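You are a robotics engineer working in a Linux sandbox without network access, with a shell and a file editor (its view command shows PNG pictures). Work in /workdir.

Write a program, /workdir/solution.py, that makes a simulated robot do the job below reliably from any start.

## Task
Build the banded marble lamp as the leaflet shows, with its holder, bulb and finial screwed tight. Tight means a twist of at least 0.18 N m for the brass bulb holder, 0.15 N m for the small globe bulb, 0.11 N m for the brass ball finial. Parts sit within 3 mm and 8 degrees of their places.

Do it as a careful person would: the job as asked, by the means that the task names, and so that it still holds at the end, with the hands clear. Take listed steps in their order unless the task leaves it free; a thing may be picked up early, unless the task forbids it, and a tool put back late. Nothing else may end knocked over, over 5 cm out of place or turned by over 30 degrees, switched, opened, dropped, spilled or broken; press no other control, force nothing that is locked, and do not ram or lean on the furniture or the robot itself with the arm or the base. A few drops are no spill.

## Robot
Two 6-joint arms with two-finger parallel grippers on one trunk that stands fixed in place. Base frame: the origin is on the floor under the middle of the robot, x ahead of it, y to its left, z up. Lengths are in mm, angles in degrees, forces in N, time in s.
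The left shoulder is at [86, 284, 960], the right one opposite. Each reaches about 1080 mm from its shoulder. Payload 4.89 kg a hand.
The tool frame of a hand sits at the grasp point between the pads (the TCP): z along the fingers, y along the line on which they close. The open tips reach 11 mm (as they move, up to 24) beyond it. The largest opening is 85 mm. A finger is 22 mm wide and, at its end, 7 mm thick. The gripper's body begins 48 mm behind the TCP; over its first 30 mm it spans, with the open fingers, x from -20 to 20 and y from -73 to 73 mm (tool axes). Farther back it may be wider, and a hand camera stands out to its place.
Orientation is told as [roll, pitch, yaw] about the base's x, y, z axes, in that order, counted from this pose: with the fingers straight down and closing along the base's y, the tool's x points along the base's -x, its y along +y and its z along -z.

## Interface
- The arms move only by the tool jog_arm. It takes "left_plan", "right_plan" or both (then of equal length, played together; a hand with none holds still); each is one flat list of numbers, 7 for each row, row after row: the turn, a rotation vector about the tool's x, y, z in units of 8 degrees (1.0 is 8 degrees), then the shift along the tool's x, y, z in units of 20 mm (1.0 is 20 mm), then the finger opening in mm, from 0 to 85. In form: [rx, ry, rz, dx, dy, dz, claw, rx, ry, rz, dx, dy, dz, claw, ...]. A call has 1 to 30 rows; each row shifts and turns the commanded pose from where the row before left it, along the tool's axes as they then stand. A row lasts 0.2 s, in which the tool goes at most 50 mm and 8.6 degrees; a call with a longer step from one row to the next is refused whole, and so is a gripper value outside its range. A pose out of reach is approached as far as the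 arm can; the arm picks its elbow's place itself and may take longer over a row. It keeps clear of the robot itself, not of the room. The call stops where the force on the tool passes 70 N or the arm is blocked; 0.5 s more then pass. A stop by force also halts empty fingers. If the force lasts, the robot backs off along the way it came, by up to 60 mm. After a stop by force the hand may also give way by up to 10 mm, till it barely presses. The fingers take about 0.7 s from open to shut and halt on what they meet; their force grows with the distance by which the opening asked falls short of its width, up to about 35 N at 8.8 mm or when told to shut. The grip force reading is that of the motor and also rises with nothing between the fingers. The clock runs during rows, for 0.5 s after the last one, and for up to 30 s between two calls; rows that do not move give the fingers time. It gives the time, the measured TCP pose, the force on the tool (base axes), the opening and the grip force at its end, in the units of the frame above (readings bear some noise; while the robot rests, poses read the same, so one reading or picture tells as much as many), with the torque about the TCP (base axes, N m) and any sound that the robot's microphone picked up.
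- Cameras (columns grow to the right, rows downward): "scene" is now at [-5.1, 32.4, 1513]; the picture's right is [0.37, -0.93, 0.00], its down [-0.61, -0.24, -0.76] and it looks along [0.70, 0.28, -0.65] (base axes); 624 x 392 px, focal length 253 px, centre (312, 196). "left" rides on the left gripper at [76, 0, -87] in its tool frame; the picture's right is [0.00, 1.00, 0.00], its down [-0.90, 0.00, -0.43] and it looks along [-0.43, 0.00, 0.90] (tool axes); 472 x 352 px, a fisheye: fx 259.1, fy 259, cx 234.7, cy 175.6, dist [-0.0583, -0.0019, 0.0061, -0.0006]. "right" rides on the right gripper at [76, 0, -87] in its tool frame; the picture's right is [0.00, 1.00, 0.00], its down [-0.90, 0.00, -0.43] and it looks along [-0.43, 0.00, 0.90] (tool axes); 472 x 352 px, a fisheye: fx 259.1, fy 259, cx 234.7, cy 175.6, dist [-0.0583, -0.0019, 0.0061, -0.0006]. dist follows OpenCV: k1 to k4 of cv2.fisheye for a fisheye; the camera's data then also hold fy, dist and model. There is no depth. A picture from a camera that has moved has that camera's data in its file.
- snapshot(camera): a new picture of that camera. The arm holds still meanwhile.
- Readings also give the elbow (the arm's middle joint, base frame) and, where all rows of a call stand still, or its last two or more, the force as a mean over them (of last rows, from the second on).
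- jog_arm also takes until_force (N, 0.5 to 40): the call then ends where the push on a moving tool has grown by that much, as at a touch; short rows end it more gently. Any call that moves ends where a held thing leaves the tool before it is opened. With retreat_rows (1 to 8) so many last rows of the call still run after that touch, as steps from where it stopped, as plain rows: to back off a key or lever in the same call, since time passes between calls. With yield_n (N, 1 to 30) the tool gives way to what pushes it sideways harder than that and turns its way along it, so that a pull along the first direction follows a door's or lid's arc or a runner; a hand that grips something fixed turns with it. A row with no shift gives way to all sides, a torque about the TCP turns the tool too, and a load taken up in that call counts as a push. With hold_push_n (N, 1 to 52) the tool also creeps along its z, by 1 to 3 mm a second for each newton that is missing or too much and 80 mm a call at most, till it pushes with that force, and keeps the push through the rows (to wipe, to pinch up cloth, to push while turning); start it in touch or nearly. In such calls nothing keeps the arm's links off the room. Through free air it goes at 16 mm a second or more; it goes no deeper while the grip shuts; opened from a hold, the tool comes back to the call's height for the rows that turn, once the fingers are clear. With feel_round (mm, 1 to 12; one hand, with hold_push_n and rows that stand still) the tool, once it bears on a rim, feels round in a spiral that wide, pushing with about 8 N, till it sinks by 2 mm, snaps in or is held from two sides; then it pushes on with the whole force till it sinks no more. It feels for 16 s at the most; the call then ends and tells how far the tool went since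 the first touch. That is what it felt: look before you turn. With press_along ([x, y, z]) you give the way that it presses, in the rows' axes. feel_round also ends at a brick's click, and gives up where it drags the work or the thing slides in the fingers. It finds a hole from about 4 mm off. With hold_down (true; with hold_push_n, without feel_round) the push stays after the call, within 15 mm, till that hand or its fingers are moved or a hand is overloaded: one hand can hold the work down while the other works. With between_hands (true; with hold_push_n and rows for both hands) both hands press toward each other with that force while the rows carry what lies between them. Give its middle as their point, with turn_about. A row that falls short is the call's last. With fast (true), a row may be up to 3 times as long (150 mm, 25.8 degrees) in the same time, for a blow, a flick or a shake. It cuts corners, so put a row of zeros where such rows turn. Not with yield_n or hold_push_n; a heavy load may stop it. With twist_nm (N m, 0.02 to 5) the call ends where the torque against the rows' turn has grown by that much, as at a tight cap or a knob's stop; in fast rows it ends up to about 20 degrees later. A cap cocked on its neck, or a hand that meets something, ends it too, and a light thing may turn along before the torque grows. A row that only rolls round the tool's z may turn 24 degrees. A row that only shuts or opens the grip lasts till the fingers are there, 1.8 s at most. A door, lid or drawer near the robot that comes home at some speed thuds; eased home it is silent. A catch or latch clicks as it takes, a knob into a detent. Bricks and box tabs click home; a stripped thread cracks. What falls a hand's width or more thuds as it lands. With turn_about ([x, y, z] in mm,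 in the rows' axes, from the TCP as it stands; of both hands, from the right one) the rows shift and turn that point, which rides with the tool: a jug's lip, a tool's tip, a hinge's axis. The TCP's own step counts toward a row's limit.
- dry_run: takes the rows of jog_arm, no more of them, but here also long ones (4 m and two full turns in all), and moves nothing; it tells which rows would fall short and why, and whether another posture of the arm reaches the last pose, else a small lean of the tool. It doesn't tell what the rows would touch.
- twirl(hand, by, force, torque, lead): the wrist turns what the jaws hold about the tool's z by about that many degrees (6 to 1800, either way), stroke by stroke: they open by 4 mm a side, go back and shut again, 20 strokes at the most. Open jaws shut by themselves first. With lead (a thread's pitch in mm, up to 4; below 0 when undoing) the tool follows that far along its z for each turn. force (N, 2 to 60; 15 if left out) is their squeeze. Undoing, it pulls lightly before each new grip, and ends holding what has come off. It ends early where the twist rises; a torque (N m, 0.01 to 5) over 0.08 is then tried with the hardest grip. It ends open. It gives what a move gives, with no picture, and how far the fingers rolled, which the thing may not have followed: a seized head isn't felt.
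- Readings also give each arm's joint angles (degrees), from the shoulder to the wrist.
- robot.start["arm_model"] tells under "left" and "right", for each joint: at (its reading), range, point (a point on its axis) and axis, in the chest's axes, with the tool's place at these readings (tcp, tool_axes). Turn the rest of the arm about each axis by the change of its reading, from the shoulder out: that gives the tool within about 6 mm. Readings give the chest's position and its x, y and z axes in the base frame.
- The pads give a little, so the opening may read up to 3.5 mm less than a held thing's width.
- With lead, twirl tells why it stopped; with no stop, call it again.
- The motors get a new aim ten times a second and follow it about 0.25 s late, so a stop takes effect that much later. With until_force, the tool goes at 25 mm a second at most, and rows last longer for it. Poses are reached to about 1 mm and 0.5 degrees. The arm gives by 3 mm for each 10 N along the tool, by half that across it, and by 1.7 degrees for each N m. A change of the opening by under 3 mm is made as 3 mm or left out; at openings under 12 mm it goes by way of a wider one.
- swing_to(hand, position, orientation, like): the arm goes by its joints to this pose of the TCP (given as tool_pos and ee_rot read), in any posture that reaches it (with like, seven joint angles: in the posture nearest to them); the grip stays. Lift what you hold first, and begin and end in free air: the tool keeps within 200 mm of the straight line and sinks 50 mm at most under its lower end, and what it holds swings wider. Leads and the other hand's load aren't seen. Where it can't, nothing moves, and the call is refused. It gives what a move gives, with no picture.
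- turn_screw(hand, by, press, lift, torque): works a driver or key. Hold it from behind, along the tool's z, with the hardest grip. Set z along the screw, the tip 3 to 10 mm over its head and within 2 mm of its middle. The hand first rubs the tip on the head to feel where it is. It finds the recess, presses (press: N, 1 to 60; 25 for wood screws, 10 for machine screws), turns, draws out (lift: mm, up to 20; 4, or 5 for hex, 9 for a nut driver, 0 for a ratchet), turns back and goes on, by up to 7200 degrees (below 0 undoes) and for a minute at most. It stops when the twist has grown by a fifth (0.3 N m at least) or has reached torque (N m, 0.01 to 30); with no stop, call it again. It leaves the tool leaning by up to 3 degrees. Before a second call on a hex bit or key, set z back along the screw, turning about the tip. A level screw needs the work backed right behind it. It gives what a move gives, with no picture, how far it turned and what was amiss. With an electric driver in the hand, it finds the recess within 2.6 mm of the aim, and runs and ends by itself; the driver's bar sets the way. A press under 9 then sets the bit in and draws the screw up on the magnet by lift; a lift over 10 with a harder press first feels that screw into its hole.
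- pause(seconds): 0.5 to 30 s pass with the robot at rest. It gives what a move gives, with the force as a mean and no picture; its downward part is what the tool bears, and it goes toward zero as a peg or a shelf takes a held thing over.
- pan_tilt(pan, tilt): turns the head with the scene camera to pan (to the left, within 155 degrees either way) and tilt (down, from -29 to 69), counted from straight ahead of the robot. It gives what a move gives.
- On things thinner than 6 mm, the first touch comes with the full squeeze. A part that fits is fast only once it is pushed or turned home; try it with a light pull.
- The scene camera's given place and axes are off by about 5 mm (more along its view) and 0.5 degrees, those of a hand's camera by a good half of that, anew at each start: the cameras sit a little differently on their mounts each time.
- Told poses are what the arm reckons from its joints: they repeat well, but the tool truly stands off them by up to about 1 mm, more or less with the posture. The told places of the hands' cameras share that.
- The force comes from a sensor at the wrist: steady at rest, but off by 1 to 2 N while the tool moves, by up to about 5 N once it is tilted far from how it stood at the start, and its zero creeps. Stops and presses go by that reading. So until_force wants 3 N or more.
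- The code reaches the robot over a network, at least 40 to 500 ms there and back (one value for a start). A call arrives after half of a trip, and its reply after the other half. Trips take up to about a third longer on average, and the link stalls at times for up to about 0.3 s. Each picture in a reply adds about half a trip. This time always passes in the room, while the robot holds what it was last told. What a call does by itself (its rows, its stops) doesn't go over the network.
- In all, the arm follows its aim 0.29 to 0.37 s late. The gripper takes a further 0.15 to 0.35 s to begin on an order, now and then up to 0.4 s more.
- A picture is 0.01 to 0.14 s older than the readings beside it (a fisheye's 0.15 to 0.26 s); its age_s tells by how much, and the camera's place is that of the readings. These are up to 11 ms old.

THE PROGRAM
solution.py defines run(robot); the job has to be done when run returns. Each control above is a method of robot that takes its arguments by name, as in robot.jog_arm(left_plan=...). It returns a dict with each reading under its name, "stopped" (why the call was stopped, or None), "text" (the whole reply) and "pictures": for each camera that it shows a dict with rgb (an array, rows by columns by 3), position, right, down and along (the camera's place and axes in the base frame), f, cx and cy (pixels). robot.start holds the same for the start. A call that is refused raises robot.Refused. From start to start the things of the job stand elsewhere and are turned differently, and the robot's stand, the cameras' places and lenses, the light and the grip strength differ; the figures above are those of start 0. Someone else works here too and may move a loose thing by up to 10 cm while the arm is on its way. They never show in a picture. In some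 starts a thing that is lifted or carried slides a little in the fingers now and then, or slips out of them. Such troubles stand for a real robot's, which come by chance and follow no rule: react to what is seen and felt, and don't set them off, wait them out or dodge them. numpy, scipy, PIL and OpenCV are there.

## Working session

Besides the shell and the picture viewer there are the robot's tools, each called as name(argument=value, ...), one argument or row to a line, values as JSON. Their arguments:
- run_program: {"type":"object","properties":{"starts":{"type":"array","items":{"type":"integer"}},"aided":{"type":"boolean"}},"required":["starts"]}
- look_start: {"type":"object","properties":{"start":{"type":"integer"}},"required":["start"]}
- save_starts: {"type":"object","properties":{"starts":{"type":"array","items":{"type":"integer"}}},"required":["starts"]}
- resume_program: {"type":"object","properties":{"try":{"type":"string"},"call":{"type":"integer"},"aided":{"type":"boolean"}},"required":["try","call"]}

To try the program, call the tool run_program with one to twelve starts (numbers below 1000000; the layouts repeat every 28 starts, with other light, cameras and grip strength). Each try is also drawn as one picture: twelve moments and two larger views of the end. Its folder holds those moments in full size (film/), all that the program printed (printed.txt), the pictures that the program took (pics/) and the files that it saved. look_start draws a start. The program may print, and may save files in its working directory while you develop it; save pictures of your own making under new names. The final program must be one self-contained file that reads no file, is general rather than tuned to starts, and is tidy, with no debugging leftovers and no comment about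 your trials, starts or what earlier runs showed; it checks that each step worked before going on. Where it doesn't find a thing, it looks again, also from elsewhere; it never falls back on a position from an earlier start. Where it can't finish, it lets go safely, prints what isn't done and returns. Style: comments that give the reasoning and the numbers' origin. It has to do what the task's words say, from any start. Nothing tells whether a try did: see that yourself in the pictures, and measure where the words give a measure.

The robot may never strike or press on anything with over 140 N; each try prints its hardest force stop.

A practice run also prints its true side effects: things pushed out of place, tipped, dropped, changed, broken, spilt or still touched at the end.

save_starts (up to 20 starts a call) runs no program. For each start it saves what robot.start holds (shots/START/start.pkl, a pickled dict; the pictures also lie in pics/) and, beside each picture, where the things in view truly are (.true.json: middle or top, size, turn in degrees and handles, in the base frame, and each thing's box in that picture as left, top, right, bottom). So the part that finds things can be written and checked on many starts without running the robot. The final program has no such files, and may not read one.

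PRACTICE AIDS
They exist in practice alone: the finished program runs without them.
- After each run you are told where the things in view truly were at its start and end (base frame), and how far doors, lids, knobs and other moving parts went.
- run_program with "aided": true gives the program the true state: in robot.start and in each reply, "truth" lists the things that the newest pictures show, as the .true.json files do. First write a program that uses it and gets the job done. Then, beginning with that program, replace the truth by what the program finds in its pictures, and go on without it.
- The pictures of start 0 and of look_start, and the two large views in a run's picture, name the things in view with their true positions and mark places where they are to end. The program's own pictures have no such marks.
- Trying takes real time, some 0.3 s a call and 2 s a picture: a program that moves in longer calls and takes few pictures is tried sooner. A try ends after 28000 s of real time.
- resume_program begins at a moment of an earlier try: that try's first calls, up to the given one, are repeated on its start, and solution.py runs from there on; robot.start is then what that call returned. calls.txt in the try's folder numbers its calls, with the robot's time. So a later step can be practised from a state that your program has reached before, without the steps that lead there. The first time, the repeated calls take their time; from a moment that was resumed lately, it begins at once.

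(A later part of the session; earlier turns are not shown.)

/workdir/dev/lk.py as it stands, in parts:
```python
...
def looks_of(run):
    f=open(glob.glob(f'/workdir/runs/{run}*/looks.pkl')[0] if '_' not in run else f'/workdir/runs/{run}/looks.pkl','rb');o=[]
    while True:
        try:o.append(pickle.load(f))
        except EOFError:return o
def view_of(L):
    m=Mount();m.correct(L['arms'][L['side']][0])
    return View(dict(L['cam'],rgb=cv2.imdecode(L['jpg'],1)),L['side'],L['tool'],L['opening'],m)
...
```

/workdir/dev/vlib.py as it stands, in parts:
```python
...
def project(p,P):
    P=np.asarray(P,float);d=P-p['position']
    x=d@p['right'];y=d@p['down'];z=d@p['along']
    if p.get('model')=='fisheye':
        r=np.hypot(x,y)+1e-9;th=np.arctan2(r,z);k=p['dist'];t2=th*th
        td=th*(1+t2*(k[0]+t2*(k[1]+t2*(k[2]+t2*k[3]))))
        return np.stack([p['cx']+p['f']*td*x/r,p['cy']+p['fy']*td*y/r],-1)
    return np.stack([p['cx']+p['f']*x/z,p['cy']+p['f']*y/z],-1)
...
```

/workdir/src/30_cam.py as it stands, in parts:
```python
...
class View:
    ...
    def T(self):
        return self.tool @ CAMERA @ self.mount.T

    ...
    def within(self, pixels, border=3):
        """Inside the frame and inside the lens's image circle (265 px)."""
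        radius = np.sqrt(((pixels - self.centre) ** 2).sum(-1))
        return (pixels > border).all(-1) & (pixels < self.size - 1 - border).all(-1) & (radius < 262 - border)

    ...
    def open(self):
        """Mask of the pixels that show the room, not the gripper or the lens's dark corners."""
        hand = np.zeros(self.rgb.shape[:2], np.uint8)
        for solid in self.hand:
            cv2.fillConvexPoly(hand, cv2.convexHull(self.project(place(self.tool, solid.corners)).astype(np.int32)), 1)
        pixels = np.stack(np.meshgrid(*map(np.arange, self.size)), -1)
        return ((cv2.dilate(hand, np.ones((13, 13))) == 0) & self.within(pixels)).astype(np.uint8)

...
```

```bash
cd /workdir; cat src/70_plan.py src/80_shop.py
```

```text
# ======================================================================================
# Choosing grips, and regrips where one grip cannot both pick a part up and fit it
# ======================================================================================

LEAN = 90 / 7  # grips are tried in steps of this about the line on which the fingers close
HOVER = 55.0  # height of the last look over a grip: the fingertips then clear all small parts


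class Step:
    """One picture of the leaflet. Heights are those of the part's underside over the foot's.

    seat: where it ends; meets: where it first touches its partner; clears: from where on it
    can move sideways. leans: the usable grips, best first. aside: how far it is held back
    so that the camera sees the partner past it.
    """

    def __init__(self, kind, seat, meets, leans, yaws, aside=0.0, clears=None, rests=None, thread=None):
        self.kind, self.seat, self.meets, self.leans, self.yaws, self.aside = kind, seat, meets, leans, yaws, aside
        self.rests, self.thread = seat if rests is None else rests, thread
        self.clears = (meets if clears is None else clears) + 18

    def goals(self, base):
        return [base @ pose(self.seat * UP, turn(UP, yaw)) for yaw in self.yaws]

    def stand_off(self, seated):
        """The tool's pose for the look before fitting, from its pose with the part seated."""
        return shifted(seated, (self.meets + 18 - self.seat) * UP - self.aside * unit(seated[:3, 0] * [1, 1, 0]))


SQUARE, ROUND = range(0, 360, 90), range(0, 360, 30)
# On the rod the hand leans by 39 degrees or more: the rod then passes the palm, and the camera
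# looks straight down on the part. For the lowest block it leans more, to keep the camera off the rod.
STEPS = [
    Step('short block', 22, ROD_TOP, (3, 4), SQUARE, 50),
    Step('band', 54, ROD_TOP, (3, 4), SQUARE, 42),
    Step('thin block', 60, ROD_TOP, (3, 4), SQUARE, 42),
    Step('band', 72, ROD_TOP, (3, 4), SQUARE, 42),
    Step('thin block', 78, ROD_TOP, (3, 4), SQUARE, 42),
    Step('band', 90, ROD_TOP, (3, 4, 2), SQUARE, 42),
    Step('tall block', 96, ROD_TOP, (3, 4, 2), SQUARE, 55),
    Step('saddle', 140, ROD_TOP, (0, 1, 2, -1), SQUARE, 50),
    Step('holder', 146, ROD_TOP, (0,), ROUND, 25, rests=158, thread=(1.5, 0.27)),
    Step('bulb', 169, 186, (0,), ROUND, 25, rests=181, thread=(2.8, 0.22)),
    Step('harp', 146, 164, (0,), (0, 180), clears=245),
    Step('shade', 162, 177, (0, 1, -1, 2), range(30, 390, 60), clears=276),
    Step('finial', 264, 276, (0,), ROUND, 25, rests=272, thread=(1.0, 0.16)),
]

# The stand's spare cup holds the bulb upright while the hand changes to a grip from above.
CUP = Step('bulb', STAND_SEAT, 30, (-3, 4, 3, -4, 5, -2, 2), ROUND, 0)

# Where each part is pinched: the height on its axis, and its width there.
PINCH = {'foot': (125, 12), 'short block': (26, 48), 'band': (3, 43), 'thin block': (6, 40), 'tall block': (38, 52),
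         'saddle': (3, 32), 'holder': (30, 30), 'bulb': (GLOBE, 45), 'finial': (KNOB, 27), 'harp': (110, 21), 'shade': (99, 2)}


def pinches(thing):
    """Points and closing directions, in the part's frame."""
    centre, up = PINCH[thing.kind][0] * UP, thing.T[2, :3]
    if thing.kind == 'shade':  # by its wall, clear of the spokes
        return [(centre + SHADE_RADIUS * heading(a), heading(a)) for a in range(0, 360, 30) if a % 120]
    if thing.kind == 'harp':  # off square, so that the camera sees both legs
        return [(centre, heading(a)) for a in (65, 115)]
    if thing.kind in ('holder', 'bulb', 'finial'):
        if abs(up[2]) > 0.8:
            return [(centre, heading(a)) for a in range(0, 180, 30)]
        return [(20 * UP if thing.kind == 'holder' else centre, unit(cross(up, UP)))]
    return [(centre, Y)] if thing.kind == 'saddle' else [(centre, X), (centre, Y)]


class Grip:
    def __init__(self, G, lean, width):
        self.G, self.lean, self.width = G, lean, width  # G: the tool's pose in the part's frame
        self.opening = min(85.0, max(width + 14, 24))


def grips(thing):
    """Grips from above the bench, each as deep as the part's underside allows."""
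    shape, up, width = thing.shape, thing.T[2, :3], PINCH[thing.kind][1]
    # A plate that leans on something is gripped above its own underside, whatever is beneath it.
    normal = np.sign(up[2]) * UP if abs(up[2]) > 0.75 else up
    floor = (shape.corners @ normal).min() + 1.5
    if thing.kind == 'band' and thing.T[2, 3] > TABLE + BOARD + 5:  # on its peg there is room below
        floor -= 4.5
    tip = fingertip(width)
    pad = np.array([(x, 0, tip - z) for x in (-PAD_HALF, 0, PAD_HALF) for z in (0, 8, 18, 30)])
    across = np.arange(0, 45, 0.5)
    for centre, line_of_closing in pinches(thing):
        for axis, lean in itertools.product((line_of_closing, -line_of_closing), range(-13, 15)):
            R = turn(axis, lean * LEAN) @ np.column_stack([cross(UP, axis), axis, -UP])
            if abs(axis @ up) > 0.6 or R[:, 2] @ up > -0.42:
                continue
            G = pose(centre - (tip - 10) * R[:, 2], R)
            G = shifted(G, max(0, floor - (place(G, pad) @ normal).min()) * normal)
            found = width
            if thing.kind in ('short block', 'tall block'):  # tapered: the widest place under the pad counts
                inside = shape.distance((place(G, pad)[:, None] + across[:, None] * axis).reshape(-1, 3)) < 0
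                found = 2 * across[inside.reshape(len(pad), -1).any(0)].max(initial=0)
            yield Grip(G, lean, found)


def hover_over(T):
    """Above a gripping pose, along the pads."""
    return shifted(T, HOVER * unit(UP - T[2, 1] * T[:3, 1]))


def backed(T, by=55.0):
    return shifted(T, -by * T[:3, 2])


def but(things, *left_out):
    return [thing for thing in things if thing not in left_out]


def can_grip(side, thing, grip, others, margin=2.5):
    """Whether the open hand gets to a part and away again, there where the part lies."""
    T = thing.T @ grip.G
    if joints(side, hover_over(T)) is None or joints(side, T) is None:
        return False
    near = [other for other in others if other.kind != 'peg board' or thing.kind != 'band']
    return (free(side, T, grip.opening, near, margin)
            and hand_gap(T, grip.opening, others + [thing] * (thing.kind != 'shade')) > 0.5
            and all(free(side, pose_, grip.opening, others, margin) for pose_ in between(T, hover_over(T), 28)))


def lifts_off(thing, others):
    """Whether nothing lies on the part."""
    return all(load_gap(Thing(thing.kind, shifted(thing.T, lift * UP)), others) > -2.5 for lift in (6, 12, 20)
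               if thing.kind != 'harp')


class Planner:
    """Plans for one part among the other things. A plan is a list of (side, grip, where it is put)."""

    def __init__(self, others, bench, step=None, base=None, away=()):
        self.others, self.bench, self.step, self.base = others, bench, step, base
        self.away = away  # points, and how far from them things had better be put down
        self.fittings = {}

    def picks(self, thing, leans=None):
        """Reachable grips with their cost, cheapest first; clearance is checked when they are drawn."""
        options = []
        for grip in grips(thing):
            for side in SIDES if leans is None or grip.lean in leans else ():
                T = thing.T @ grip.G
                q = joints(side, T)
                if q is not None:
                    # With the camera under the hand, or the hand very flat, there is little to see by.
                    options.append((strain(q) + (T[2, 0] < -0.1) + (T[2, 2] > -0.6), side, grip))
        return sorted(options, key=lambda option: option[0])

    def fitting(self, side, grip):
        """The best of the part's equivalent goals for this grip, with its cost."""
        key = side, grip.G.round(1).tobytes()
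        if key not in self.fittings:
            step, options = self.step, []
            for goal in step.goals(self.base):
                T = goal @ grip.G
                poses = [T, step.stand_off(T), backed(T), shifted(T, (step.clears - step.seat) * UP)]
                angles = [joints(side, pose_) for pose_ in poses]
                if all(q is not None for q in angles):
                    # Twirling needs room for the roll to go either way.
                    roll = abs(angles[0][5]) / 60 if step.yaws is ROUND else 0
                    options.append((max(map(strain, angles)) + roll, goal, poses))
            self.fittings[key] = next(((cost, goal) for cost, goal, poses in sorted(options, key=lambda o: o[0])
                                       if all(free(side, T, grip.opening, self.others, 0.5) for T in poses)), None)
        return self.fittings[key]

    def direct(self, thing):
        best = np.inf, None
        for cost, side, grip in self.picks(thing, self.step.leans):
            cost += 0.7 * self.step.leans.index(grip.lean)
            if cost < best[0] and can_grip(side, thing, grip, self.others) and self.fitting(side, grip):
                more, goal = self.fitting(side, grip)
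                best = min(best, (cost + more, [(side, grip, goal)]), key=lambda option: option[0])
        return best[1]

    def spots(self, thing, count=7):
        """Open places on the bench, those within easy reach of both arms first."""
        room = room_map(self.bench, self.others)
        cells = np.argwhere(room[::4, ::4] > min(thing.shape.radius, SHADE_RADIUS) + 18) * 4
        places = np.column_stack([GRID_LOW + CELL * cells, np.zeros(len(cells))])
        reach = np.sort([np.linalg.norm((places - shoulder(side))[:, :2], axis=1) for side in SIDES], axis=0)
        worth = np.minimum(room[tuple(cells.T)], 120) - np.maximum(reach[0] - 800, 0) - 0.25 * np.maximum(reach[1] - 840, 0)
        for point, distance in self.away:
            worth -= 3 * np.maximum(distance - np.linalg.norm((places - point)[:, :2], axis=1), 0)
        found = []
        while len(found) < count and worth.max(initial=-np.inf) > -300:
            found.append(places[worth.argmax()])
            worth[np.linalg.norm(places - found[-1], axis=1) < 70] = -np.inf
        return found

    def placings(self, thing, ups):
        """Ways to pick the part up and put it down with one of the given sides up."""
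        picks = [option for option in self.picks(thing) if can_grip(option[1], thing, option[2], self.others)]
        spots = self.spots(thing) if picks else ()
        for up in ups:
            rest = Rest(thing.kind, up, 360).T
            options = []
            for cost, side, grip in picks:
                tool = rest @ grip.G
                if abs(tool[2, 1]) < 0.3 and tool[2, 2] < -0.42 and bench_gap(tool, grip.width) > 0.5:
                    options.append((cost + 2 * (1 + tool[2, 2]) + (tool[2, 0] < -0.1), side, grip))
            options.sort(key=lambda option: option[0])
            for spot, off in itertools.product(spots, (0, 45, -45, 90, -90, 135, -135, 180)):
                for _, side, grip in options[:5]:
                    yaw = bearing(spot - shoulder(side)) + off + 20 - bearing(cross(UP, (rest @ grip.G)[:3, 1]))
                    there = Thing(thing.kind, shifted(turned(rest, turn(UP, yaw), np.zeros(3)), spot))
                    if can_grip(side, there, grip, self.others, 8) and joints(side, backed(there.T @ grip.G)) is not None:
                        yield side, grip, there
                        break

    def plan(self, thing, regrips):
        if not regrips:
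            return self.direct(thing)
        for up in ways_up(thing)[:None if regrips > 1 else 1]:
            for side, grip, there in itertools.islice(self.placings(thing, [up]), 16 if regrips == 1 else 8):
                rest = self.plan(there, regrips - 1)
                if rest:
                    return [(side, grip, there.T)] + rest
        return None


def ways_up(thing):
    """The sides of a part that can be up when it is put down: upright first, then on the way to that."""
    upright = [] if thing.kind in ('bulb', 'harp') else [UP]  # these two do not stand by themselves
    if thing.kind in ON_ITS_SIDE:
        across = [heading(yaw) for yaw in SQUARE] if 'block' in thing.kind else [unit(thing.T[2, :3] * [1, 1, 0] + 1e-3 * X)]
        return upright + [tipped(ON_ITS_SIDE[thing.kind], toward) for toward in across]
    return upright


def footprint(thing):
    return cv2.convexHull(cell_of(place(thing.T, thing.shape.corners))[:, ::-1].astype(np.int32))


def room_map(bench, things):
    """For each cell, the distance to the nearest thing or to the bench's edge."""
    bare = bench.copy()
    for thing in things:
        cv2.fillConvexPoly(bare, footprint(thing), 0)
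    return CELL * cv2.distanceTransform(bare, cv2.DIST_L2, 5)


# ======================================================================================
# What the robot knows of the bench, and how it looks at it
# ======================================================================================

# x, y, pitch and yaw of the hand for the overview. Every place within reach is seen from at
# least three sides, and 300 mm over the bench the hand clears all that stands on it at first.
OVERVIEW = {
    'left': [(700, 660, 0, 0), (800, 620, -10, -70), (870, 420, -8, 0), (700, 400, 0, 0), (790, 300, -5, 90),
             (820, 170, -10, -10), (680, 150, 0, 0)],
    'right': [(680, 60, 0, 0), (830, -30, -18, 15), (790, -60, -12, -80), (680, -200, 0, 0), (860, -230, -8, 0),
              (790, -280, 0, 80)],
}
CLOSE_REACHES = (8, 5, 3, 2, 1.2)  # px: a close picture shows the survey's 2 to 3 mm of error larger
PRESENT = 0.3  # close up, a thing in its place scores 0.4 to 0.85, and an empty place under 0.2
LEANING = (8, 8, 0.7, 1.5, 1.5, 8)  # one picture tells little of height and tilt, so these stay near what is known


def viewpoints(point, distance, things, count):
    """Poses from which a hand camera sees a point from different sides."""
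    options = []
    for side, yaw, lean in itertools.product(SIDES, range(0, 360, 30), (0, 20, 40)):
        outward = unit((point - shoulder(side)) * [1, 1, 0])
        R = turn(cross(outward, UP), lean) @ hand_down(yaw)
        T = pose(point - R @ place(CAMERA, distance * UP), R)
        q, sight = joints(side, T), R @ CAMERA[:3, 2]
        if q is not None and sight[2] < -0.6:
            options.append((strain(q) + lean / 40 + q[0] / 40, side, T, sight))
    chosen = []
    while options and len(chosen) < count:
        # A second picture is worth most from a new direction, and quickest with the same arm.
        options.sort(key=lambda o: o[0] + sum(max(0, 55 - angle(o[3], c[3])) / 12 + (o[1] != c[1]) for c in chosen))
        _, side, T, _ = option = options.pop(0)
        eye = place(T, CAMERA[:3, 3])
        hidden = any(solid.hides(place(inverse(thing.T), [point]), place(inverse(thing.T), eye), 3.0)[0]
                     for thing in things if np.linalg.norm(thing.middle - point) > 25 for solid in thing.shape.solids)
        if not hidden and bench_gap(T, 85) > 55 and free(side, T, 85, things, 15):
            chosen.append(option)
    return [(side, T) for _, side, T, _ in chosen]


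def grooves(holder, view):
    """The ripple in brightness along the holder's upper half less that along its lower half."""
    eye = place(inverse(holder.T), view.T[:3, 3])
    heights = np.arange(5, 35.1, 0.25)
    skin = np.array([15 * heading(bearing(eye) + a) + heights[:, None] * UP for a in range(-50, 51, 10)])
    profile = view.sample(view.rgb.astype(np.float32), view.project(place(holder.T, skin))).mean(-1)
    # The grooves are 3 mm apart, which is 12 samples: the difference of two blurs passes that.
    ripple = abs(cv2.GaussianBlur(profile, (9, 1), 1.5) - cv2.GaussianBlur(profile, (31, 1), 6))
    return ripple[:, (heights > 22) & (heights < 33)].mean() - ripple[:, (heights > 7) & (heights < 18)].mean()


class Workshop:
    def __init__(self, robot):
        self.link = Link(robot)
        self.arms = {side: Arm(self.link, side) for side in SIDES}
        self.things = []  # all that is known to be on the bench or in a hand
        self.lamp = []  # the foot and the parts fitted to it, in order
        self.bench = None

    def loose(self, kind=None):
        return [thing for thing in but(self.things, *self.lamp) if kind in (None, thing.kind)]

    def travel(self, arm, T):
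        load = None if arm.held is None else (arm.held.kind, arm.in_hand)
        way = route(arm.side, arm.tool, T, arm.opening if load is None else arm.width + 4, but(self.things, arm.held),
                    self.arms[OTHER[arm.side]].spine, load)
        if way is None:
            raise Trouble(f'the {arm.side} arm finds no free way')
        arm.follow(way, rest=2)

    def park(self, arm):
        if np.linalg.norm(arm.tool[:3, 3] - PARK[arm.side][:3, 3]) > 20:
            self.travel(arm, PARK[arm.side])

    def go(self, arm, T):
        self.park(self.arms[OTHER[arm.side]])
        self.travel(arm, T)

    def views_from(self, poses):
        """Pictures from those of the poses that can be got to."""
        views = []
        for side, T in poses:
            arm = self.arms[side]
            try:
                self.go(arm, T)
            except Trouble:
                continue
            if arm.opening < 85:  # wide open, the fingers hide the least
                arm.fingers(85)
            views.append(arm.look())
        return views

    def overview(self):
        poses = []
        for side in SIDES:
            for x, y, pitch, yaw in OVERVIEW[side]:
                heights = (pose((x, y, TABLE + z), hand_down(yaw, pitch)) for z in (300, 330, 360))
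                poses += [(side, T) for T in heights if free(side, T, 85, self.things, 25)][:1]
        return self.views_from(poses)

    def survey(self):
        """Look the whole bench over: keep what is where it was, and search for the rest."""
        views, first = self.overview(), self.bench is None
        if first:
            calibrate([], views, (5, 4, 2))
        ground = Ground(views)
        if first:
            self.bench = ground.bench
        self.things = self.lamp + [thing for thing in self.loose() if (settle(thing, views, self.things) or 0) > TRUSTED]
        take_stock(ground, self.things)
        if first:
            calibrate([thing for thing in self.things if thing.kind != 'leaflet'], views, (2, 1.5))

    def confirm(self, group, views):
        """Correct the place of things that stand together from close pictures, which must show them."""
        before = [thing.T for thing in group]
        fit(group, views, self.things, RESTING if group[0].level else LEANING, CLOSE_REACHES)
        score = merit(group[0], views, self.things) if len(group) == 1 else support(group, views, self.things)
        if (score or 0) < PRESENT:
            for thing, T in zip(group, before):
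                thing.T = T
            raise Trouble(f'the {group[0].kind} is not seen where it was')

    def vanished(self, view, but_for):
        """Loose things that this picture should show well, and does not."""
        near = [thing for thing in but(self.loose(), *but_for) if thing.kind != 'leaflet' and best_views(thing, [view])
                and np.linalg.norm(thing.middle - view.T[:3, 3]) < 300 + thing.shape.radius]
        shares = [(thing, support([thing], [view], self.things)) for thing in near]
        return [thing for thing, share in shares if share is not None and share < 0.15]

    def inspect(self, thing):
        """Two close pictures settle a part's tilt, and which end of the holder is which."""
        if thing.inspected or thing.level and thing.kind != 'holder':
            return
        views = self.views_from(viewpoints(thing.middle, 175, self.things, 2))
        if not thing.level:
            fit([thing], views, self.things, FREE, CLOSE_REACHES)
        self.confirm([thing], views)
        if thing.kind == 'holder' and sum(grooves(thing, view) for view in views) < 0:
            thing.T = thing.T @ pose(2 * thing.shape.middle, turn(X, 180))
        thing.inspected = True

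    def see_held(self, arm, view):
        """Find how the part lies between the pads. They leave it free to slide along them and to pivot."""
        frame = view.tool @ pose((fingertip(arm.width) - 10) * UP)
        sideways = 3 if arm.held.kind in ('bulb', 'finial') else 0.3  # a ball can also swivel
        spread = (3, 0.4, 3, sideways, max(sideways, 1.5), sideways)
        score = fit([arm.held], [view], self.things, spread, CLOSE_REACHES, frame)
        arm.in_hand = inverse(view.tool) @ arm.held.T
        return score
```

```bash
cd /workdir; cat src/90_job.py; cat dev/harness.py dev/build.sh dev/lg.sh dev/lk.py
```

```text
# ======================================================================================
# Building the lamp
# ======================================================================================

FIXED = ('leaflet', 'peg board', 'stand')  # these are to stay where they are
SCREWED = ('holder', 'bulb', 'finial')


def reaches(side, point):
    """Whether the hand gets to a point while pointing straight down."""
    return joints(side, pose(point, hand_down())) is not None


def hosts(side, step, base, others):
    """Whether this arm can fit the step's part to a foot at base."""
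    planner = Planner(others, None, step, base)
    return any(planner.fitting(side, grip) for grip in grips(Thing(step.kind, base)) if grip.lean in step.leans[:2])


def gap_to(site, thing):
    if np.linalg.norm(thing.middle - site.middle) > thing.shape.radius + 170:
        return np.inf
    return site.shape.distance(place(inverse(site.T) @ thing.T, thing.shape.skin)).min()


def in_the_way(site, others, gap=16.0):
    return [thing for thing in others if thing.kind not in FIXED + ('harp',) and gap_to(site, thing) < gap]


def sites(bench, foot, others):
    """Poses for the foot, those first that leave room around it and take the fewest extra moves."""
    fixed = [thing for thing in others if thing.kind in FIXED]
    room = room_map(bench, fixed)
    fetchers = {thing: {side for side in SIDES if reaches(side, thing.middle + HOVER * UP)} or set(SIDES) for thing in others}
    options = []
    for T in [foot.T] + [pose((x, y, TABLE)) for x in range(670, 860, 12) for y in range(-300, 350, 12)]:
        site, space = Thing('foot', T), room[tuple(np.clip(cell_of(T[:3, 3]), 0, np.subtract(GRID_SIZE, 1)))]
        if space < 64 or any(gap_to(site, thing) < 8 for thing in fixed):
            continue
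        # The hand is highest with the harp, and for the parts up to the bulb never above 280 mm.
        high, low = ({side for side in SIDES if reaches(side, T[:3, 3] + height * UP)} for height in (380, 280))
        fitters = {step.kind: high if step.kind in ('harp', 'shade', 'finial') else low for step in STEPS}
        handed_over = [thing.kind for thing in others if thing.kind in fitters and not fetchers[thing] & fitters[thing.kind]]
        if high and 'harp' not in handed_over:  # it stands nowhere but in its stand
            # What lies on its side has to be picked up and stood upright in any case.
            moves = sum(0.1 if thing.kind in SCREWED else 1 for thing in in_the_way(site, others))
            moves += len(handed_over) + (T is not foot.T) - 0.5 * (len(high) + len(low))
            options.append((moves - min(space, 130) / 25, site, fitters))
    for _, site, fitters in sorted(options, key=lambda option: option[0]):
        staying = but(others, *in_the_way(site, others)) + [site]
        if all(hosts(side, step, site.T, staying) for step in STEPS for side in fitters[step.kind]):
            yield site


class Fitter(Workshop):
    def pick(self, arm, part, grip):
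        arm.opening = grip.opening
        self.go(arm, hover_over(part.T @ grip.G))
        view = arm.look()
        self.confirm([part], [view])
        for thing in self.vanished(view, [part]):
            raise Trouble(f'the {thing.kind} has been moved')
        T = part.T @ grip.G
        arm.follow([(between(T, hover_over(T), HOVER / 2 + 1))[0]], step=20)
        if arm.feel(T) > 1.5:
            raise Trouble(f'the fingers met something beside the {part.kind}')
        off = (inverse(T) @ arm.tool)[:3, 3] * [1, 0, 1]  # closing centres the part between the pads
        arm.fingers(0)
        if not grip.width - 4.5 < arm.width < grip.width + 3.5:
            raise Trouble(f'the fingers shut to {arm.width} mm on the {part.kind}')
        arm.held, arm.in_hand = part, inverse(grip.G @ pose(off))
        if arm.feel(shifted(arm.tool, 22 * UP), force=25) > 3:
            raise Trouble(f'the {part.kind} is caught')
        arm.follow([shifted(arm.tool, (HOVER - 22) * UP)], step=15)

    def release(self, arm, grip):
        arm.held = None
        arm.fingers(grip.opening)

    def put(self, arm, grip, T):
        """Set the held part down on the bench."""
        part = arm.held
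        self.go(arm, hover_over(T @ inverse(arm.in_hand)))
        self.see_held(arm, arm.look())
        tool = T @ inverse(arm.in_hand)
        arm.follow([shifted(tool, 12 * UP)], step=15)
        if not 0.5 < arm.feel(shifted(tool, -7 * UP), step=3) < 12:
            raise Trouble(f'the {part.kind} did not meet the bench where it should')
        self.release(arm, grip)
        part.T, part.level = T, True
        arm.follow([hover_over(arm.tool)], step=15, rest=2)
        self.confirm([part], [arm.look()])

    def mate(self, arm, step, goal, partner):
        """Lower the held part onto its partner; returns the height that it has come to."""
        part, goal = arm.held, inverse(partner[0].T) @ goal

        def tool_at(height):
            return shifted(partner[0].T @ goal, (height - step.seat) * UP) @ inverse(arm.in_hand)

        def reached():
            return part.T[2, 3] - TABLE

        self.go(arm, step.stand_off(tool_at(step.seat)))
        # Part and partner in one picture: what is left of the camera's errors shifts both alike.
        view = arm.look()
        self.see_held(arm, view)
        self.confirm(partner, [view])
        # Each short move ends nearer its aim than a long one does.
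        for over in (18, 8, 4):
            arm.follow([tool_at(step.meets + over)], step=15)
        for _ in range(4):
            arm.feel(shifted(arm.tool, (step.rests - 6 - reached()) * UP))
            if reached() < step.rests + 2.5:
                return reached()
            arm.feel_round()
        raise Trouble(f'the {part.kind} does not go on')

    def attach(self, arm, step, grip, goal, partner):
        part, goal_on_partner = arm.held, inverse(partner[0].T) @ goal
        self.mate(arm, step, goal, partner)
        if step.thread:
            self.screw(arm, step)
        self.release(arm, grip)
        part.T, part.level = partner[0].T @ goal_on_partner, True
        arm.follow([backed(arm.tool)], step=15, rest=2)
        self.confirm(partner + [part], [arm.look()])

    def screw(self, arm, step):
        pitch, torque = step.thread
        for _ in range(6):
            stopped = self.link.call('twirl', hand=arm.side, by=720, force=15, torque=torque, lead=pitch)
            if stopped:
                return
        raise Trouble(f'the {step.kind} does not come tight')

    def set_up_foot(self):
        """Make the next move toward standing the foot where both arms can work on it."""
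        foot = self.loose('foot')[0]
        others = but(self.things, foot)
        for site in itertools.islice(sites(self.bench, foot, others), 20):
            # A part lying near the lamp would leave the leaning hand no room.
            lying_near = [thing for thing in in_the_way(site, others, 65) if thing.kind in SCREWED and thing.T[2, 2] < 0.9]
            if any(self.shift_aside(thing, [(site.middle, 190)]) for thing in in_the_way(site, others) + lying_near):
                return
            if not in_the_way(site, others, 8) and (site.T is foot.T or self.move_foot(foot, site, others)):
                self.lamp = [foot]
                return
        raise Trouble('there is no place to build the lamp')

    def move_foot(self, foot, site, others):
        """Carry the foot by its rod, under which its weight hangs plumb."""
        ways = []
        for cost, side, grip in Planner(others, self.bench).picks(foot, range(-2, 5)):
            for yaw in SQUARE if can_grip(side, foot, grip, others) else ():
                there = Thing('foot', site.T @ pose(R=turn(UP, yaw)))
                if can_grip(side, there, grip, others):
                    ways.append((cost + strain(joints(side, there.T @ grip.G)) + abs(grip.lean - 1) / 4
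                                 + angle(there.T[:3, 0], foot.T[:3, 0]) / 180, side, grip, there.T))
        if ways:
            _, side, grip, T = min(ways, key=lambda way: way[0])
            self.pick(self.arms[side], foot, grip)
            self.put(self.arms[side], grip, T)
        return bool(ways)

    def planner(self, step, part, without=()):
        base = self.loose('stand')[0].T @ pose(CUP_X * X) if step is CUP else self.lamp[0].T
        return Planner(but(self.things, part, *without), self.bench, step, base, [(foot.middle, 190) for foot in self.lamp[:1]])

    def begin(self, step, part, regrips):
        """Carry out the first move of a plan with so many regrips, if there is such a plan."""
        plan = lifts_off(part, but(self.things, part)) and self.planner(step, part).plan(part, regrips)
        if plan:
            side, grip, T = plan[0]
            self.pick(self.arms[side], part, grip)
            if regrips:
                self.put(self.arms[side], grip, T)
            elif step is CUP:
                self.attach(self.arms[side], step, grip, T, self.loose('stand'))
            else:
                self.attach(self.arms[side], step, grip, T, self.lamp)
                self.lamp.append(part)
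        return bool(plan)

    def advance(self, step):
        """Make the next move toward fitting this step's part."""
        parts = self.loose(step.kind)
        if not parts:
            raise Trouble(f'no {step.kind} is to be seen')
        for part in parts:
            self.inspect(part)
        if step.kind == 'bulb' and parts[0].T[2, 2] < 0.9:
            step = CUP
        if not any(self.begin(step, part, regrips) for regrips in range(3) for part in parts):
            self.make_room(step, parts)

    def make_room(self, step, parts):
        """Move a loose neighbour that keeps the hand from a part."""
        pairs = [(part, other) for part in parts for other in but(self.loose(), part)
                 if other.kind not in FIXED + ('harp',) and np.linalg.norm(other.middle - part.middle) < 130 + other.shape.radius]
        for part, other in sorted(pairs, key=lambda pair: np.linalg.norm(pair[0].middle - pair[1].middle)):
            planner = self.planner(step, part, [other])
            if lifts_off(part, planner.others) and (planner.plan(part, 0) or planner.plan(part, 1)):
                if self.shift_aside(other, planner.away + [(part.middle, 170)]):
                    return
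        raise Trouble(f'no grip on the {step.kind} is free')

    def shift_aside(self, thing, away):
        """Put a thing elsewhere, upright if that can be had in one move."""
        others = but(self.things, thing)
        if not lifts_off(thing, others):
            return False
        self.inspect(thing)
        if thing.kind == 'bulb' and thing.T[2, 2] < 0.9 and self.begin(CUP, thing, 0):
            return True
        for side, grip, there in Planner(others, self.bench, away=away).placings(thing, ways_up(thing)):
            self.pick(self.arms[side], thing, grip)
            self.put(self.arms[side], grip, there.T)
            return True
        return False

    def recover(self):
        for arm in self.arms.values():
            if arm.held is not None and arm.width > 1:
                raise SystemExit('holding')
            arm.held = None
            if arm.opening == 0:
                arm.fingers(min(85, arm.width + 20))
            if arm.tool[2, 3] < 900:
                arm.follow([shifted(arm.tool, 55 * UP)], step=15)
        self.survey()

    def build(self):
        troubles = 0
        while len(self.lamp) <= len(STEPS) and troubles < 4:
            try:
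                if self.bench is None:
                    self.survey()
                elif not self.lamp:
                    self.set_up_foot()
                else:
                    self.advance(STEPS[len(self.lamp) - 1])
            except Trouble as trouble:
                print(f'{trouble}; looking again')
                troubles += 1
                self.recover()
        for arm in self.arms.values():
            self.park(arm)


def run(robot):
    Fitter(robot).build()


# ---------------- dev harness (not in the final file) ----------------
import pickle, time, os, traceback, json
np.set_printoptions(precision=1, suppress=True, linewidth=200)
KIND={'marble lamp foot':'foot','short marble block':'short block','brass band':'band','thin marble block':'thin block','tall marble block':'tall block','harp saddle':'saddle','brass lamp harp':'harp','small lampshade':'shade','brass bulb holder':'holder','small globe bulb':'bulb','brass ball finial':'finial','oak parts stand':'stand','oak peg board':'peg board'}
class Dev:
    n=0;job=None;log=None;truth=[];looks=[];t=0
def note(*a):
    Dev.log.write(f'[{Dev.n} {Dev.t:.0f}s] '+' '.join(str(x) for x in a)+'\n');Dev.log.flush()
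class Spy:
    def __init__(s,r): s.r=r;s.start=r.start;s.Refused=r.Refused
    def __getattr__(s,name):
        def f(**k):
            try: o=getattr(s.r,name)(**k)
            except s.r.Refused as e: note('REFUSED',name,e);raise
            Dev.n+=1
            if o.get('truth'): Dev.truth=o['truth']
            if name!='snapshot':
                Dev.t=o['time_s'];h='left' if 'left_plan' in k or k.get('hand')=='left' else 'right'
                opt={a:(np.round(b,2).tolist() if a!='hand' else b) for a,b in k.items() if 'plan' not in a}
                note('   ',name[:5],h[0],len(k.get(h+'_plan',[]))//7,opt or '',o[h+'_tool_pos'],o[h+'_ee_rot'],'F',o[h+'_contact_force'],'T',o[h+'_torque'],'w',o[h+'_grip_width'],(o['stopped'] or '')[:400 if name=='twirl' else 75],
                  {a:v for a,v in o.items() if not a.startswith(('left_','right_','chest','head','time','text','truth','pictures','stopped','left joints','right joints'))} or '')
            return o
        return f
def state(j):
    ix={id(t):i for i,t in enumerate(j.things)}
    return dict(n=Dev.n,things=[dict(kind=t.kind,T=t.T,level=t.level,inspected=t.inspected) for t in j.things],lamp=[ix[id(t)] for t in j.lamp],bench=None if j.bench is None else np.packbits(j.bench),
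      arms={h:(a.mount.error,a.opening,ix.get(id(a.held)),a.in_hand) for h,a in j.arms.items()})
def restore(j,S):
    Dev.n=S['n'];j.things=[]
    for d in S['things']:
        t=Thing(d['kind'],d['T'],d['level']);t.inspected=d['inspected'];j.things.append(t)
    j.lamp=[j.things[i] for i in S['lamp']];j.bench=None if S['bench'] is None else np.unpackbits(S['bench']).reshape(GRID_SIZE)
    for h,(e,o,i,H) in S['arms'].items():
        a=j.arms[h];a.mount.correct(e-a.mount.error);a.opening=o;a.held=None if i is None else j.things[i];a.in_hand=H
def err(t):
    c=[a for a in Dev.truth if KIND.get(a['name'])==t.kind]
    if not c: return ''
    a=min(c,key=lambda a:np.linalg.norm(t.middle-a['centre']))
    return f"err {t.middle-a['centre']} tilt {angle(t.T[:3,2],UP):.0f}/{a['tilt']} yaw {(bearing(t.T[:3,0])-a['yaw']+45)%90-45:.1f}"
def wrap(cls,name,before=None,after=None):
    f=getattr(cls,name)
    def g(s,*a,**k):
        x=before(s,*a,**k) if before else None
        try: r=f(s,*a,**k)
        except Trouble as e:
            if name in('confirm','see_held'): after(s,x,None,*a,**k)
            raise
        if after: after(s,x,r,*a,**k)
        return r
    setattr(cls,name,g)
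def install():
    def looked(s,x,v):
        pickle.dump(dict(state(Dev.job),side=s.side,tool=v.tool,opening=v.opening,jpg=cv2.imencode('.png',v.rgb)[1],cam=dict(f=v.focal[0],fy=v.focal[1],cx=v.centre[0],cy=v.centre[1],dist=v.dist),truth=Dev.truth,bench=None),Dev.looks);Dev.looks.flush();note('    look')
    wrap(Arm,'look',None,looked)
    def ck(s,*a,**k):
        pickle.dump(state(s),open(f'ck{Dev.n}.pkl','wb'));note('CKPT',len(s.lamp),getattr(a[0],'kind','') if a else '',f'cpu {time.process_time():.0f}')
    wrap(Fitter,'advance',ck);wrap(Fitter,'set_up_foot',ck);wrap(Fitter,'recover',ck)
    wrap(Fitter,'pick',lambda s,a,p,g:note('PICK',p.kind,a.side,'lean',g.lean,'w',g.width,p.middle))
    wrap(Fitter,'put',lambda s,a,g,T:note('PUT',T[:3,3],T[2,:3]))
    wrap(Fitter,'mate',lambda s,a,st,*r:note('MATE',st.kind),lambda s,x,r,*a:note('  reached',r))
    wrap(Workshop,'confirm',lambda s,g,v:g[0].T,lambda s,x,r,g,v:note('  confirm',g[0].kind,len(g),'moved',g[0].T[:3,3]-x[:3,3],turn_vector(g[0].T[:3,:3]@x[:3,:3].T),'sup',round(support(g,v,s.things) or 0,2),err(g[0]),err(g[-1]) if len(g)>1 else ''))
    wrap(Workshop,'see_held',lambda s,a,v:(a.held.T,support([a.held],[v],s.things)),lambda s,x,r,a,v:note('  held moved',a.held.middle-place(x[0],a.held.shape.middle),turn_vector(a.held.T[:3,:3]@x[0][:3,:3].T),'sup',round(x[1] or 0,2),round(r or 0,2),err(a.held)))
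    wrap(Workshop,'survey',None,lambda s,x,r:note('SURVEY missing',missing(s.things),[(t.kind,round(t.score,2)) for t in s.things],{h:a.mount.error for h,a in s.arms.items()}))
    old=Trouble.__init__
    Trouble.__init__=lambda s,m:(old(s,m),note('TROUBLE',m))[0]
def run(robot):
    Dev.log=open('log.txt','w');Dev.looks=open('looks.pkl','wb');install()
    Dev.job=j=Fitter(Spy(robot))
    if RESUME: restore(j,pickle.load(open(RESUME,'rb')))
    try: MAIN(j)
    except BaseException: print(traceback.format_exc()[-200:]);note(traceback.format_exc())
    print('lamp',len(j.lamp),f'{Dev.t:.0f}s cpu {time.process_time():.0f}')
RESUME=None
def MAIN(j): j.build()
#!/bin/bash
# build.sh final | build.sh [resume ckpt|-] [extra.py]
cd /workdir
if [ "$1" = final ]; then cat src/*.py > solution.py; exit; fi
cat src/*.py dev/harness.py > solution.py
[ -n "$1" ] && [ "$1" != - ] && echo "RESUME='/workdir/runs/$1'" >> solution.py
[ -n "$2" ] && cat dev/$2 >> solution.py
python3 -m py_compile solution.py && echo built
#!/bin/bash
# lg.sh run from to : log lines between call numbers
awk -v a=${2:-0} -v b=${3:-99999} '{n=substr($1,2)+0} n>=a && n<=b' /workdir/runs/$1/log.txt | sed 's/array(//g; s/np.float64//g; s/, /,/g; s/stopped in row/STOP/; s/the force on the tool changed by as much.*asked/touch/; s/the force on the tool changed by .*/touch/' | cut -c1-${4:-230}
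"""lk.py run n1 n2 ... [-k zoom] [-b kind:radius] [-raw]: overlays of logged looks"""
from dv import *
def looks_of(run):
    f=open(glob.glob(f'/workdir/runs/{run}*/looks.pkl')[0] if '_' not in run else f'/workdir/runs/{run}/looks.pkl','rb');o=[]
    while True:
        try:o.append(pickle.load(f))
        except EOFError:return o
def view_of(L):
    m=Mount();m.correct(L['arms'][L['side']][0])
    return View(dict(L['cam'],rgb=cv2.imdecode(L['jpg'],1)),L['side'],L['tool'],L['opening'],m)
def things_of(L): return [Thing(d['kind'],d['T'],d['level']) for d in L['things']]
if __name__=='__main__':
    a=sys.argv[1:];k=1;box=None;raw='-raw' in a;a=[x for x in a if x!='-raw'];cols=None
    if '-k' in a:i=a.index('-k');k=float(a[i+1]);del a[i:i+2]
    if '-c' in a:i=a.index('-c');cols=int(a[i+1]);del a[i:i+2]
    if '-b' in a:i=a.index('-b');box=a[i+1].split(':');del a[i:i+2]
    ims=[]
    for x in a:
        if '_' in x: LL={L['n']:L for L in looks_of(x)};r=x;continue
        L=LL[int(x)];v=view_of(L);TH=things_of(L);b=None
        if box:
            c=place(v.tool,[0,0,15]) if box[0]=='tcp' else min([t.middle for t in TH if t.kind.startswith(box[0])],key=lambda p:np.linalg.norm(p-v.tool[:3,3]))
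            b=(c,float(box[1]))
        ims.append(label(overlay(v,[] if raw else TH,k,b),f'{r[-7:]} {x}'))
    grid(ims,cols or max(1,min(len(ims),int(1900/ims[0].shape[1]))))
```

```bash
cd /workdir; cat dev/dv.py; python3 - <<'E'
import json
d=json.load(open('shots/12/pics/000_scene.true.json'))
print(json.dumps(d)[:3500])
E
ls runs; ls runs/010_start12
```

```text
"""dev helpers: load src modules, load logs"""
import glob,pickle,json,time,sys
exec(''.join(open(f).read() for f in sorted(glob.glob('/workdir/src/*.py'))))
from vlib import grid,label,face,plane
np.set_printoptions(precision=2,suppress=True,linewidth=200)
KIND={'marble lamp foot':'foot','short marble block':'short block','brass band':'band','thin marble block':'thin block','tall marble block':'tall block','harp saddle':'saddle','brass lamp harp':'harp','small lampshade':'shade','brass bulb holder':'holder','small globe bulb':'bulb','brass ball finial':'finial','oak parts stand':'stand','oak peg board':'peg board'}
def truth(s):
    T={}
    for c in ('scene','left','right'):
        for t in json.load(open(f'/workdir/shots/{s%28}/pics/000_{c}.true.json'))['things']: T[(t['name'],tuple(t['centre']))]=t
    return [dict(t,kind=KIND[t['name']]) for t in T.values() if t['name'] in KIND]
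def mounts(): return {'left':Mount(),'right':Mount()}
def survey_views(s,M,run='007'):
    return [View(p,h,pose(*T),w,M[h]) for h,T,w,p in pickle.load(open(f'/workdir/runs/{run}_start{s}/log.pkl','rb'))]
def overlay(v,things,k=3,box=None,hand=False,others=None):
    im=cv2.resize(v.rgb,None,fx=k,fy=k,interpolation=cv2.INTER_CUBIC)
    for t in things:
        P,_=v.contour(t,things if others is None else others)
        for u in v.project(P): cv2.circle(im,tuple(((u+.5)*k-.5).round().astype(int).tolist()),1 if k>3 else 0,(255,0,0),-1)
    if hand:
        for s in v.hand:
            c=s.corners; P=np.vstack([line(a,b,4,True) for a,b in itertools.combinations(c,2)])
            cv2.polylines(im,[cv2.convexHull((v.project(place(v.tool,P))*k).astype(np.int32))],True,(0,255,255))
    if box is not None:
        u=v.project(np.array(box[0],float))*k;r=int(box[1]*k)
        im=cv2.getRectSubPix(im,(2*r,2*r),(float(round(u[0]))+.5,float(round(u[1]))+.5))
    return im
def lying_thing(kind,c,az,tilt,level=True):
    R=turn(UP,az)@turn(Y,tilt);return Thing(kind,pose(np.array(c)-R@SHAPES[kind].middle,R),level)
def true_things(s,kinds=('foot','short block','tall block','thin block','band','shade','peg board','stand')):
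    out=[]
    for t in truth(s):
        if t['kind'] in kinds:
            R=turn(UP,t['yaw']);out.append(Thing(t['kind'],pose([*t['centre'][:2],t['foot_top_z'][0]],R)))
    return out
def close_views(M):
    return [(n,t,View(p,h,pose(*T),85,M[h])) for n,h,t,p,T in pickle.load(open('/workdir/runs/005_start0/log.pkl','rb'))[6:]]
def gauge(v,o,u,w,x0,x1,z0,z1,k,step=10):
    a=x0+(np.arange(int((x1-x0)*k))+.5)/k;b=z1-(np.arange(int((z1-z0)*k))+.5)/k
    m=v.project(o+a[None,:,None]*u+b[:,None,None]*w).astype(np.float32)
    im=cv2.remap(v.rgb,m[...,0],m[...,1],cv2.INTER_CUBIC);g=im.copy()
    for x in range(-200,200,step): cv2.line(g,(int((x-x0)*k),0),(int((x-x0)*k),2000),(255,0,255) if x%50==0 else (0,0,255))
    for z in range(-200,200,step): cv2.line(g,(0,int((z1-z)*k)),(2000,int((z1-z)*k)),(255,0,255) if z%50==0 else (0,0,255));cv2.putText(im,str(z),(0,int((z1-z)*k)),0,.4,(255,255,255))
    return cv2.addWeighted(im,.8,g,.2,0)
def world(s):
    E,TT=pickle.load(open(f'/tmp/w{s}.pkl','rb'));M=mounts()
    for h in M: M[h].correct(E[h])
    return M,survey_views(s,M),[Thing(*a) for a in TT]
{"time_s": 0.0, "things": [{"name": "marble lamp foot", "centre": [957.0, 39.0, 821.0], "size": [110.0, 110.0, 163.0], "yaw": -175.0, "tilt": 0, "foot_top_z": [740.0, 903.0], "box": [326, 141, 353, 182]}, {"name": "short marble block", "centre": [848.0, 110.0, 756.0], "size": [56.0, 56.0, 32.0], "yaw": -92.0, "tilt": 0, "foot_top_z": [740.0, 772.0], "box": [312, 179, 327, 194]}, {"name": "brass band", "centre": [714.0, 497.0, 761.0], "size": [43.0, 43.0, 6.0], "yaw": -93.0, "tilt": 0, "foot_top_z": [758.0, 764.0], "box": [208, 193, 224, 203]}, {"name": "thin marble block", "centre": [901.0, 336.0, 746.0], "size": [40.0, 40.0, 12.0], "yaw": 4.0, "tilt": 0, "foot_top_z": [740.0, 752.0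], "box": [264, 171, 275, 179]}, {"name": "brass band", "centre": [710.0, 423.0, 761.0], "size": [43.0, 43.0, 6.0], "yaw": -93.0, "tilt": 0, "foot_top_z": [758.0, 764.0], "box": [227, 196, 242, 206]}, {"name": "thin marble block", "centre": [846.0, 466.0, 746.0], "size": [40.0, 40.0, 12.0], "yaw": -95.0, "tilt": 0, "foot_top_z": [740.0, 752.0], "box": [230, 175, 243, 185]}, {"name": "brass band", "centre": [706.0, 348.0, 761.0], "size": [43.0, 43.0, 6.0], "yaw": -93.0, "tilt": 0, "foot_top_z": [758.0, 764.0], "box": [245, 198, 260, 208]}, {"name": "tall marble block", "centre": [1002.0, 303.0, 762.0], "size": [52.0, 52.0, 44.0], "yaw": 88.0, "tilt": 0, "foot_top_z": [740.0, 784.0], "box": [274, 151, 288, 166]}, {"name": "harp saddle", "centre": [893.0, 218.0, 752.0], "size": [82.0, 32.0, 24.0], "yaw": 1.0, "tilt": 0, "foot_top_z": [740.0, 764.0], "box": [291, 169, 301, 186]}, {"name": "brass lamp harp", "centre": [737.0, -166.0, 817.0], "size": [88.0, 22.0, 130.0], "yaw": -85.0, "tilt": 1, "foot_top_z": [752.0, 882.0], "box": [381, 187, 407, 212]}, {"name": "small lampshade", "centre": [917.0, -205.0, 794.0], "size": [150.0, 150.0, 108.0], "yaw": -99.0, "tilt": 0, "foot_top_z": [740.0, 848.0], "box": [378, 154, 423, 198]}, {"name": "brass bulb holder", "centre": [864.0, -55.0, 755.0], "size": [30.0, 30.0, 40.0], "yaw": 167.0, "tilt": 90, "foot_top_z": [740.0, 770.0], "box": [356, 182, 365, 193]}, {"name": "small globe bulb", "centre": [677.0, -46.0, 761.0], "size": [45.0, 45.0, 72.0], "yaw": 133.0, "tilt": 85, "foot_top_z": [726.0, 795.0], "box": [349, 214, 366, 229]}, {"name": "brass ball finial", "centre": [789.0, 201.0, 752.0], "size": [27.0, 27.0, 40.0], "yaw": -141.0, "tilt": 83, "foot_top_z": [737.0, 768.0], "box": [291, 189, 300, 199]}, {"name": "oak peg board", "centre":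 [707.0, 373.0, 751.0], "size": [330.0, 60.0, 23.0], "yaw": -93.0, "tilt": 0, "foot_top_z": [740.0, 763.0], "box": [204, 194, 291, 218]}, {"name": "oak parts stand", "centre": [732.0, -122.0, 755.0], "size": [190.0, 60.0, 30.0], "yaw": -85.0, "tilt": 0, "foot_top_z": [740.0, 770.0], "box": [351, 207, 405, 223]}]}
002_start1
004_start0
005_start0
006_start0
007_start0
007_start1
007_start10
007_start11
007_start2
007_start3
007_start4
007_start5
007_start6
007_start7
007_start8
007_start9
008_start16
009_start0
009_start12
009_start22
010_start0
010_start12
010_start22
010_start3
calls.txt
ck28.pkl
ck44.pkl
ck66.pkl
film
film.png
log.txt
looks.pkl
pics
printed.txt
solution.py
```

```bash
cd /workdir/dev; cat > t21.py <<'E'
from lk import *
ims=[]
for run in ('010_start12','010_start0','010_start22'):
    for L in looks_of(run):
        if not L['truth']: continue
        f=[a for a in L['truth'] if a['name']=='marble lamp foot']
        if not f: continue
        f=f[0];v=view_of(L);c=np.array([*f['centre'][:2],740.]);eye=v.T[:3,3]
        d=np.linalg.norm(eye-c-[0,0,20]);el=np.degrees(np.arcsin((eye[2]-753)/d))
        if v.within(v.project(c[None]+[0,0,20]))[0] and d<330: print(run,L['n'],round(d),round(el),f['centre'],f['yaw'],f['foot_top_z'])
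E
python3 t21.py
```

```text
/workdir/dev/t21.py:9: RuntimeWarning: invalid value encountered in arcsin
  d=np.linalg.norm(eye-c-[0,0,20]);el=np.degrees(np.arcsin((eye[2]-753)/d))
Traceback (most recent call last):
  File "/workdir/dev/t21.py", line 10, in <module>
    if v.within(v.project(c[None]+[0,0,20]))[0] and d<330: print(run,L['n'],round(d),round(el),f['centre'],f['yaw'],f['foot_top_z'])
                                                                                     ~~~~~^^^^
ValueError: cannot convert float NaN to integer
```

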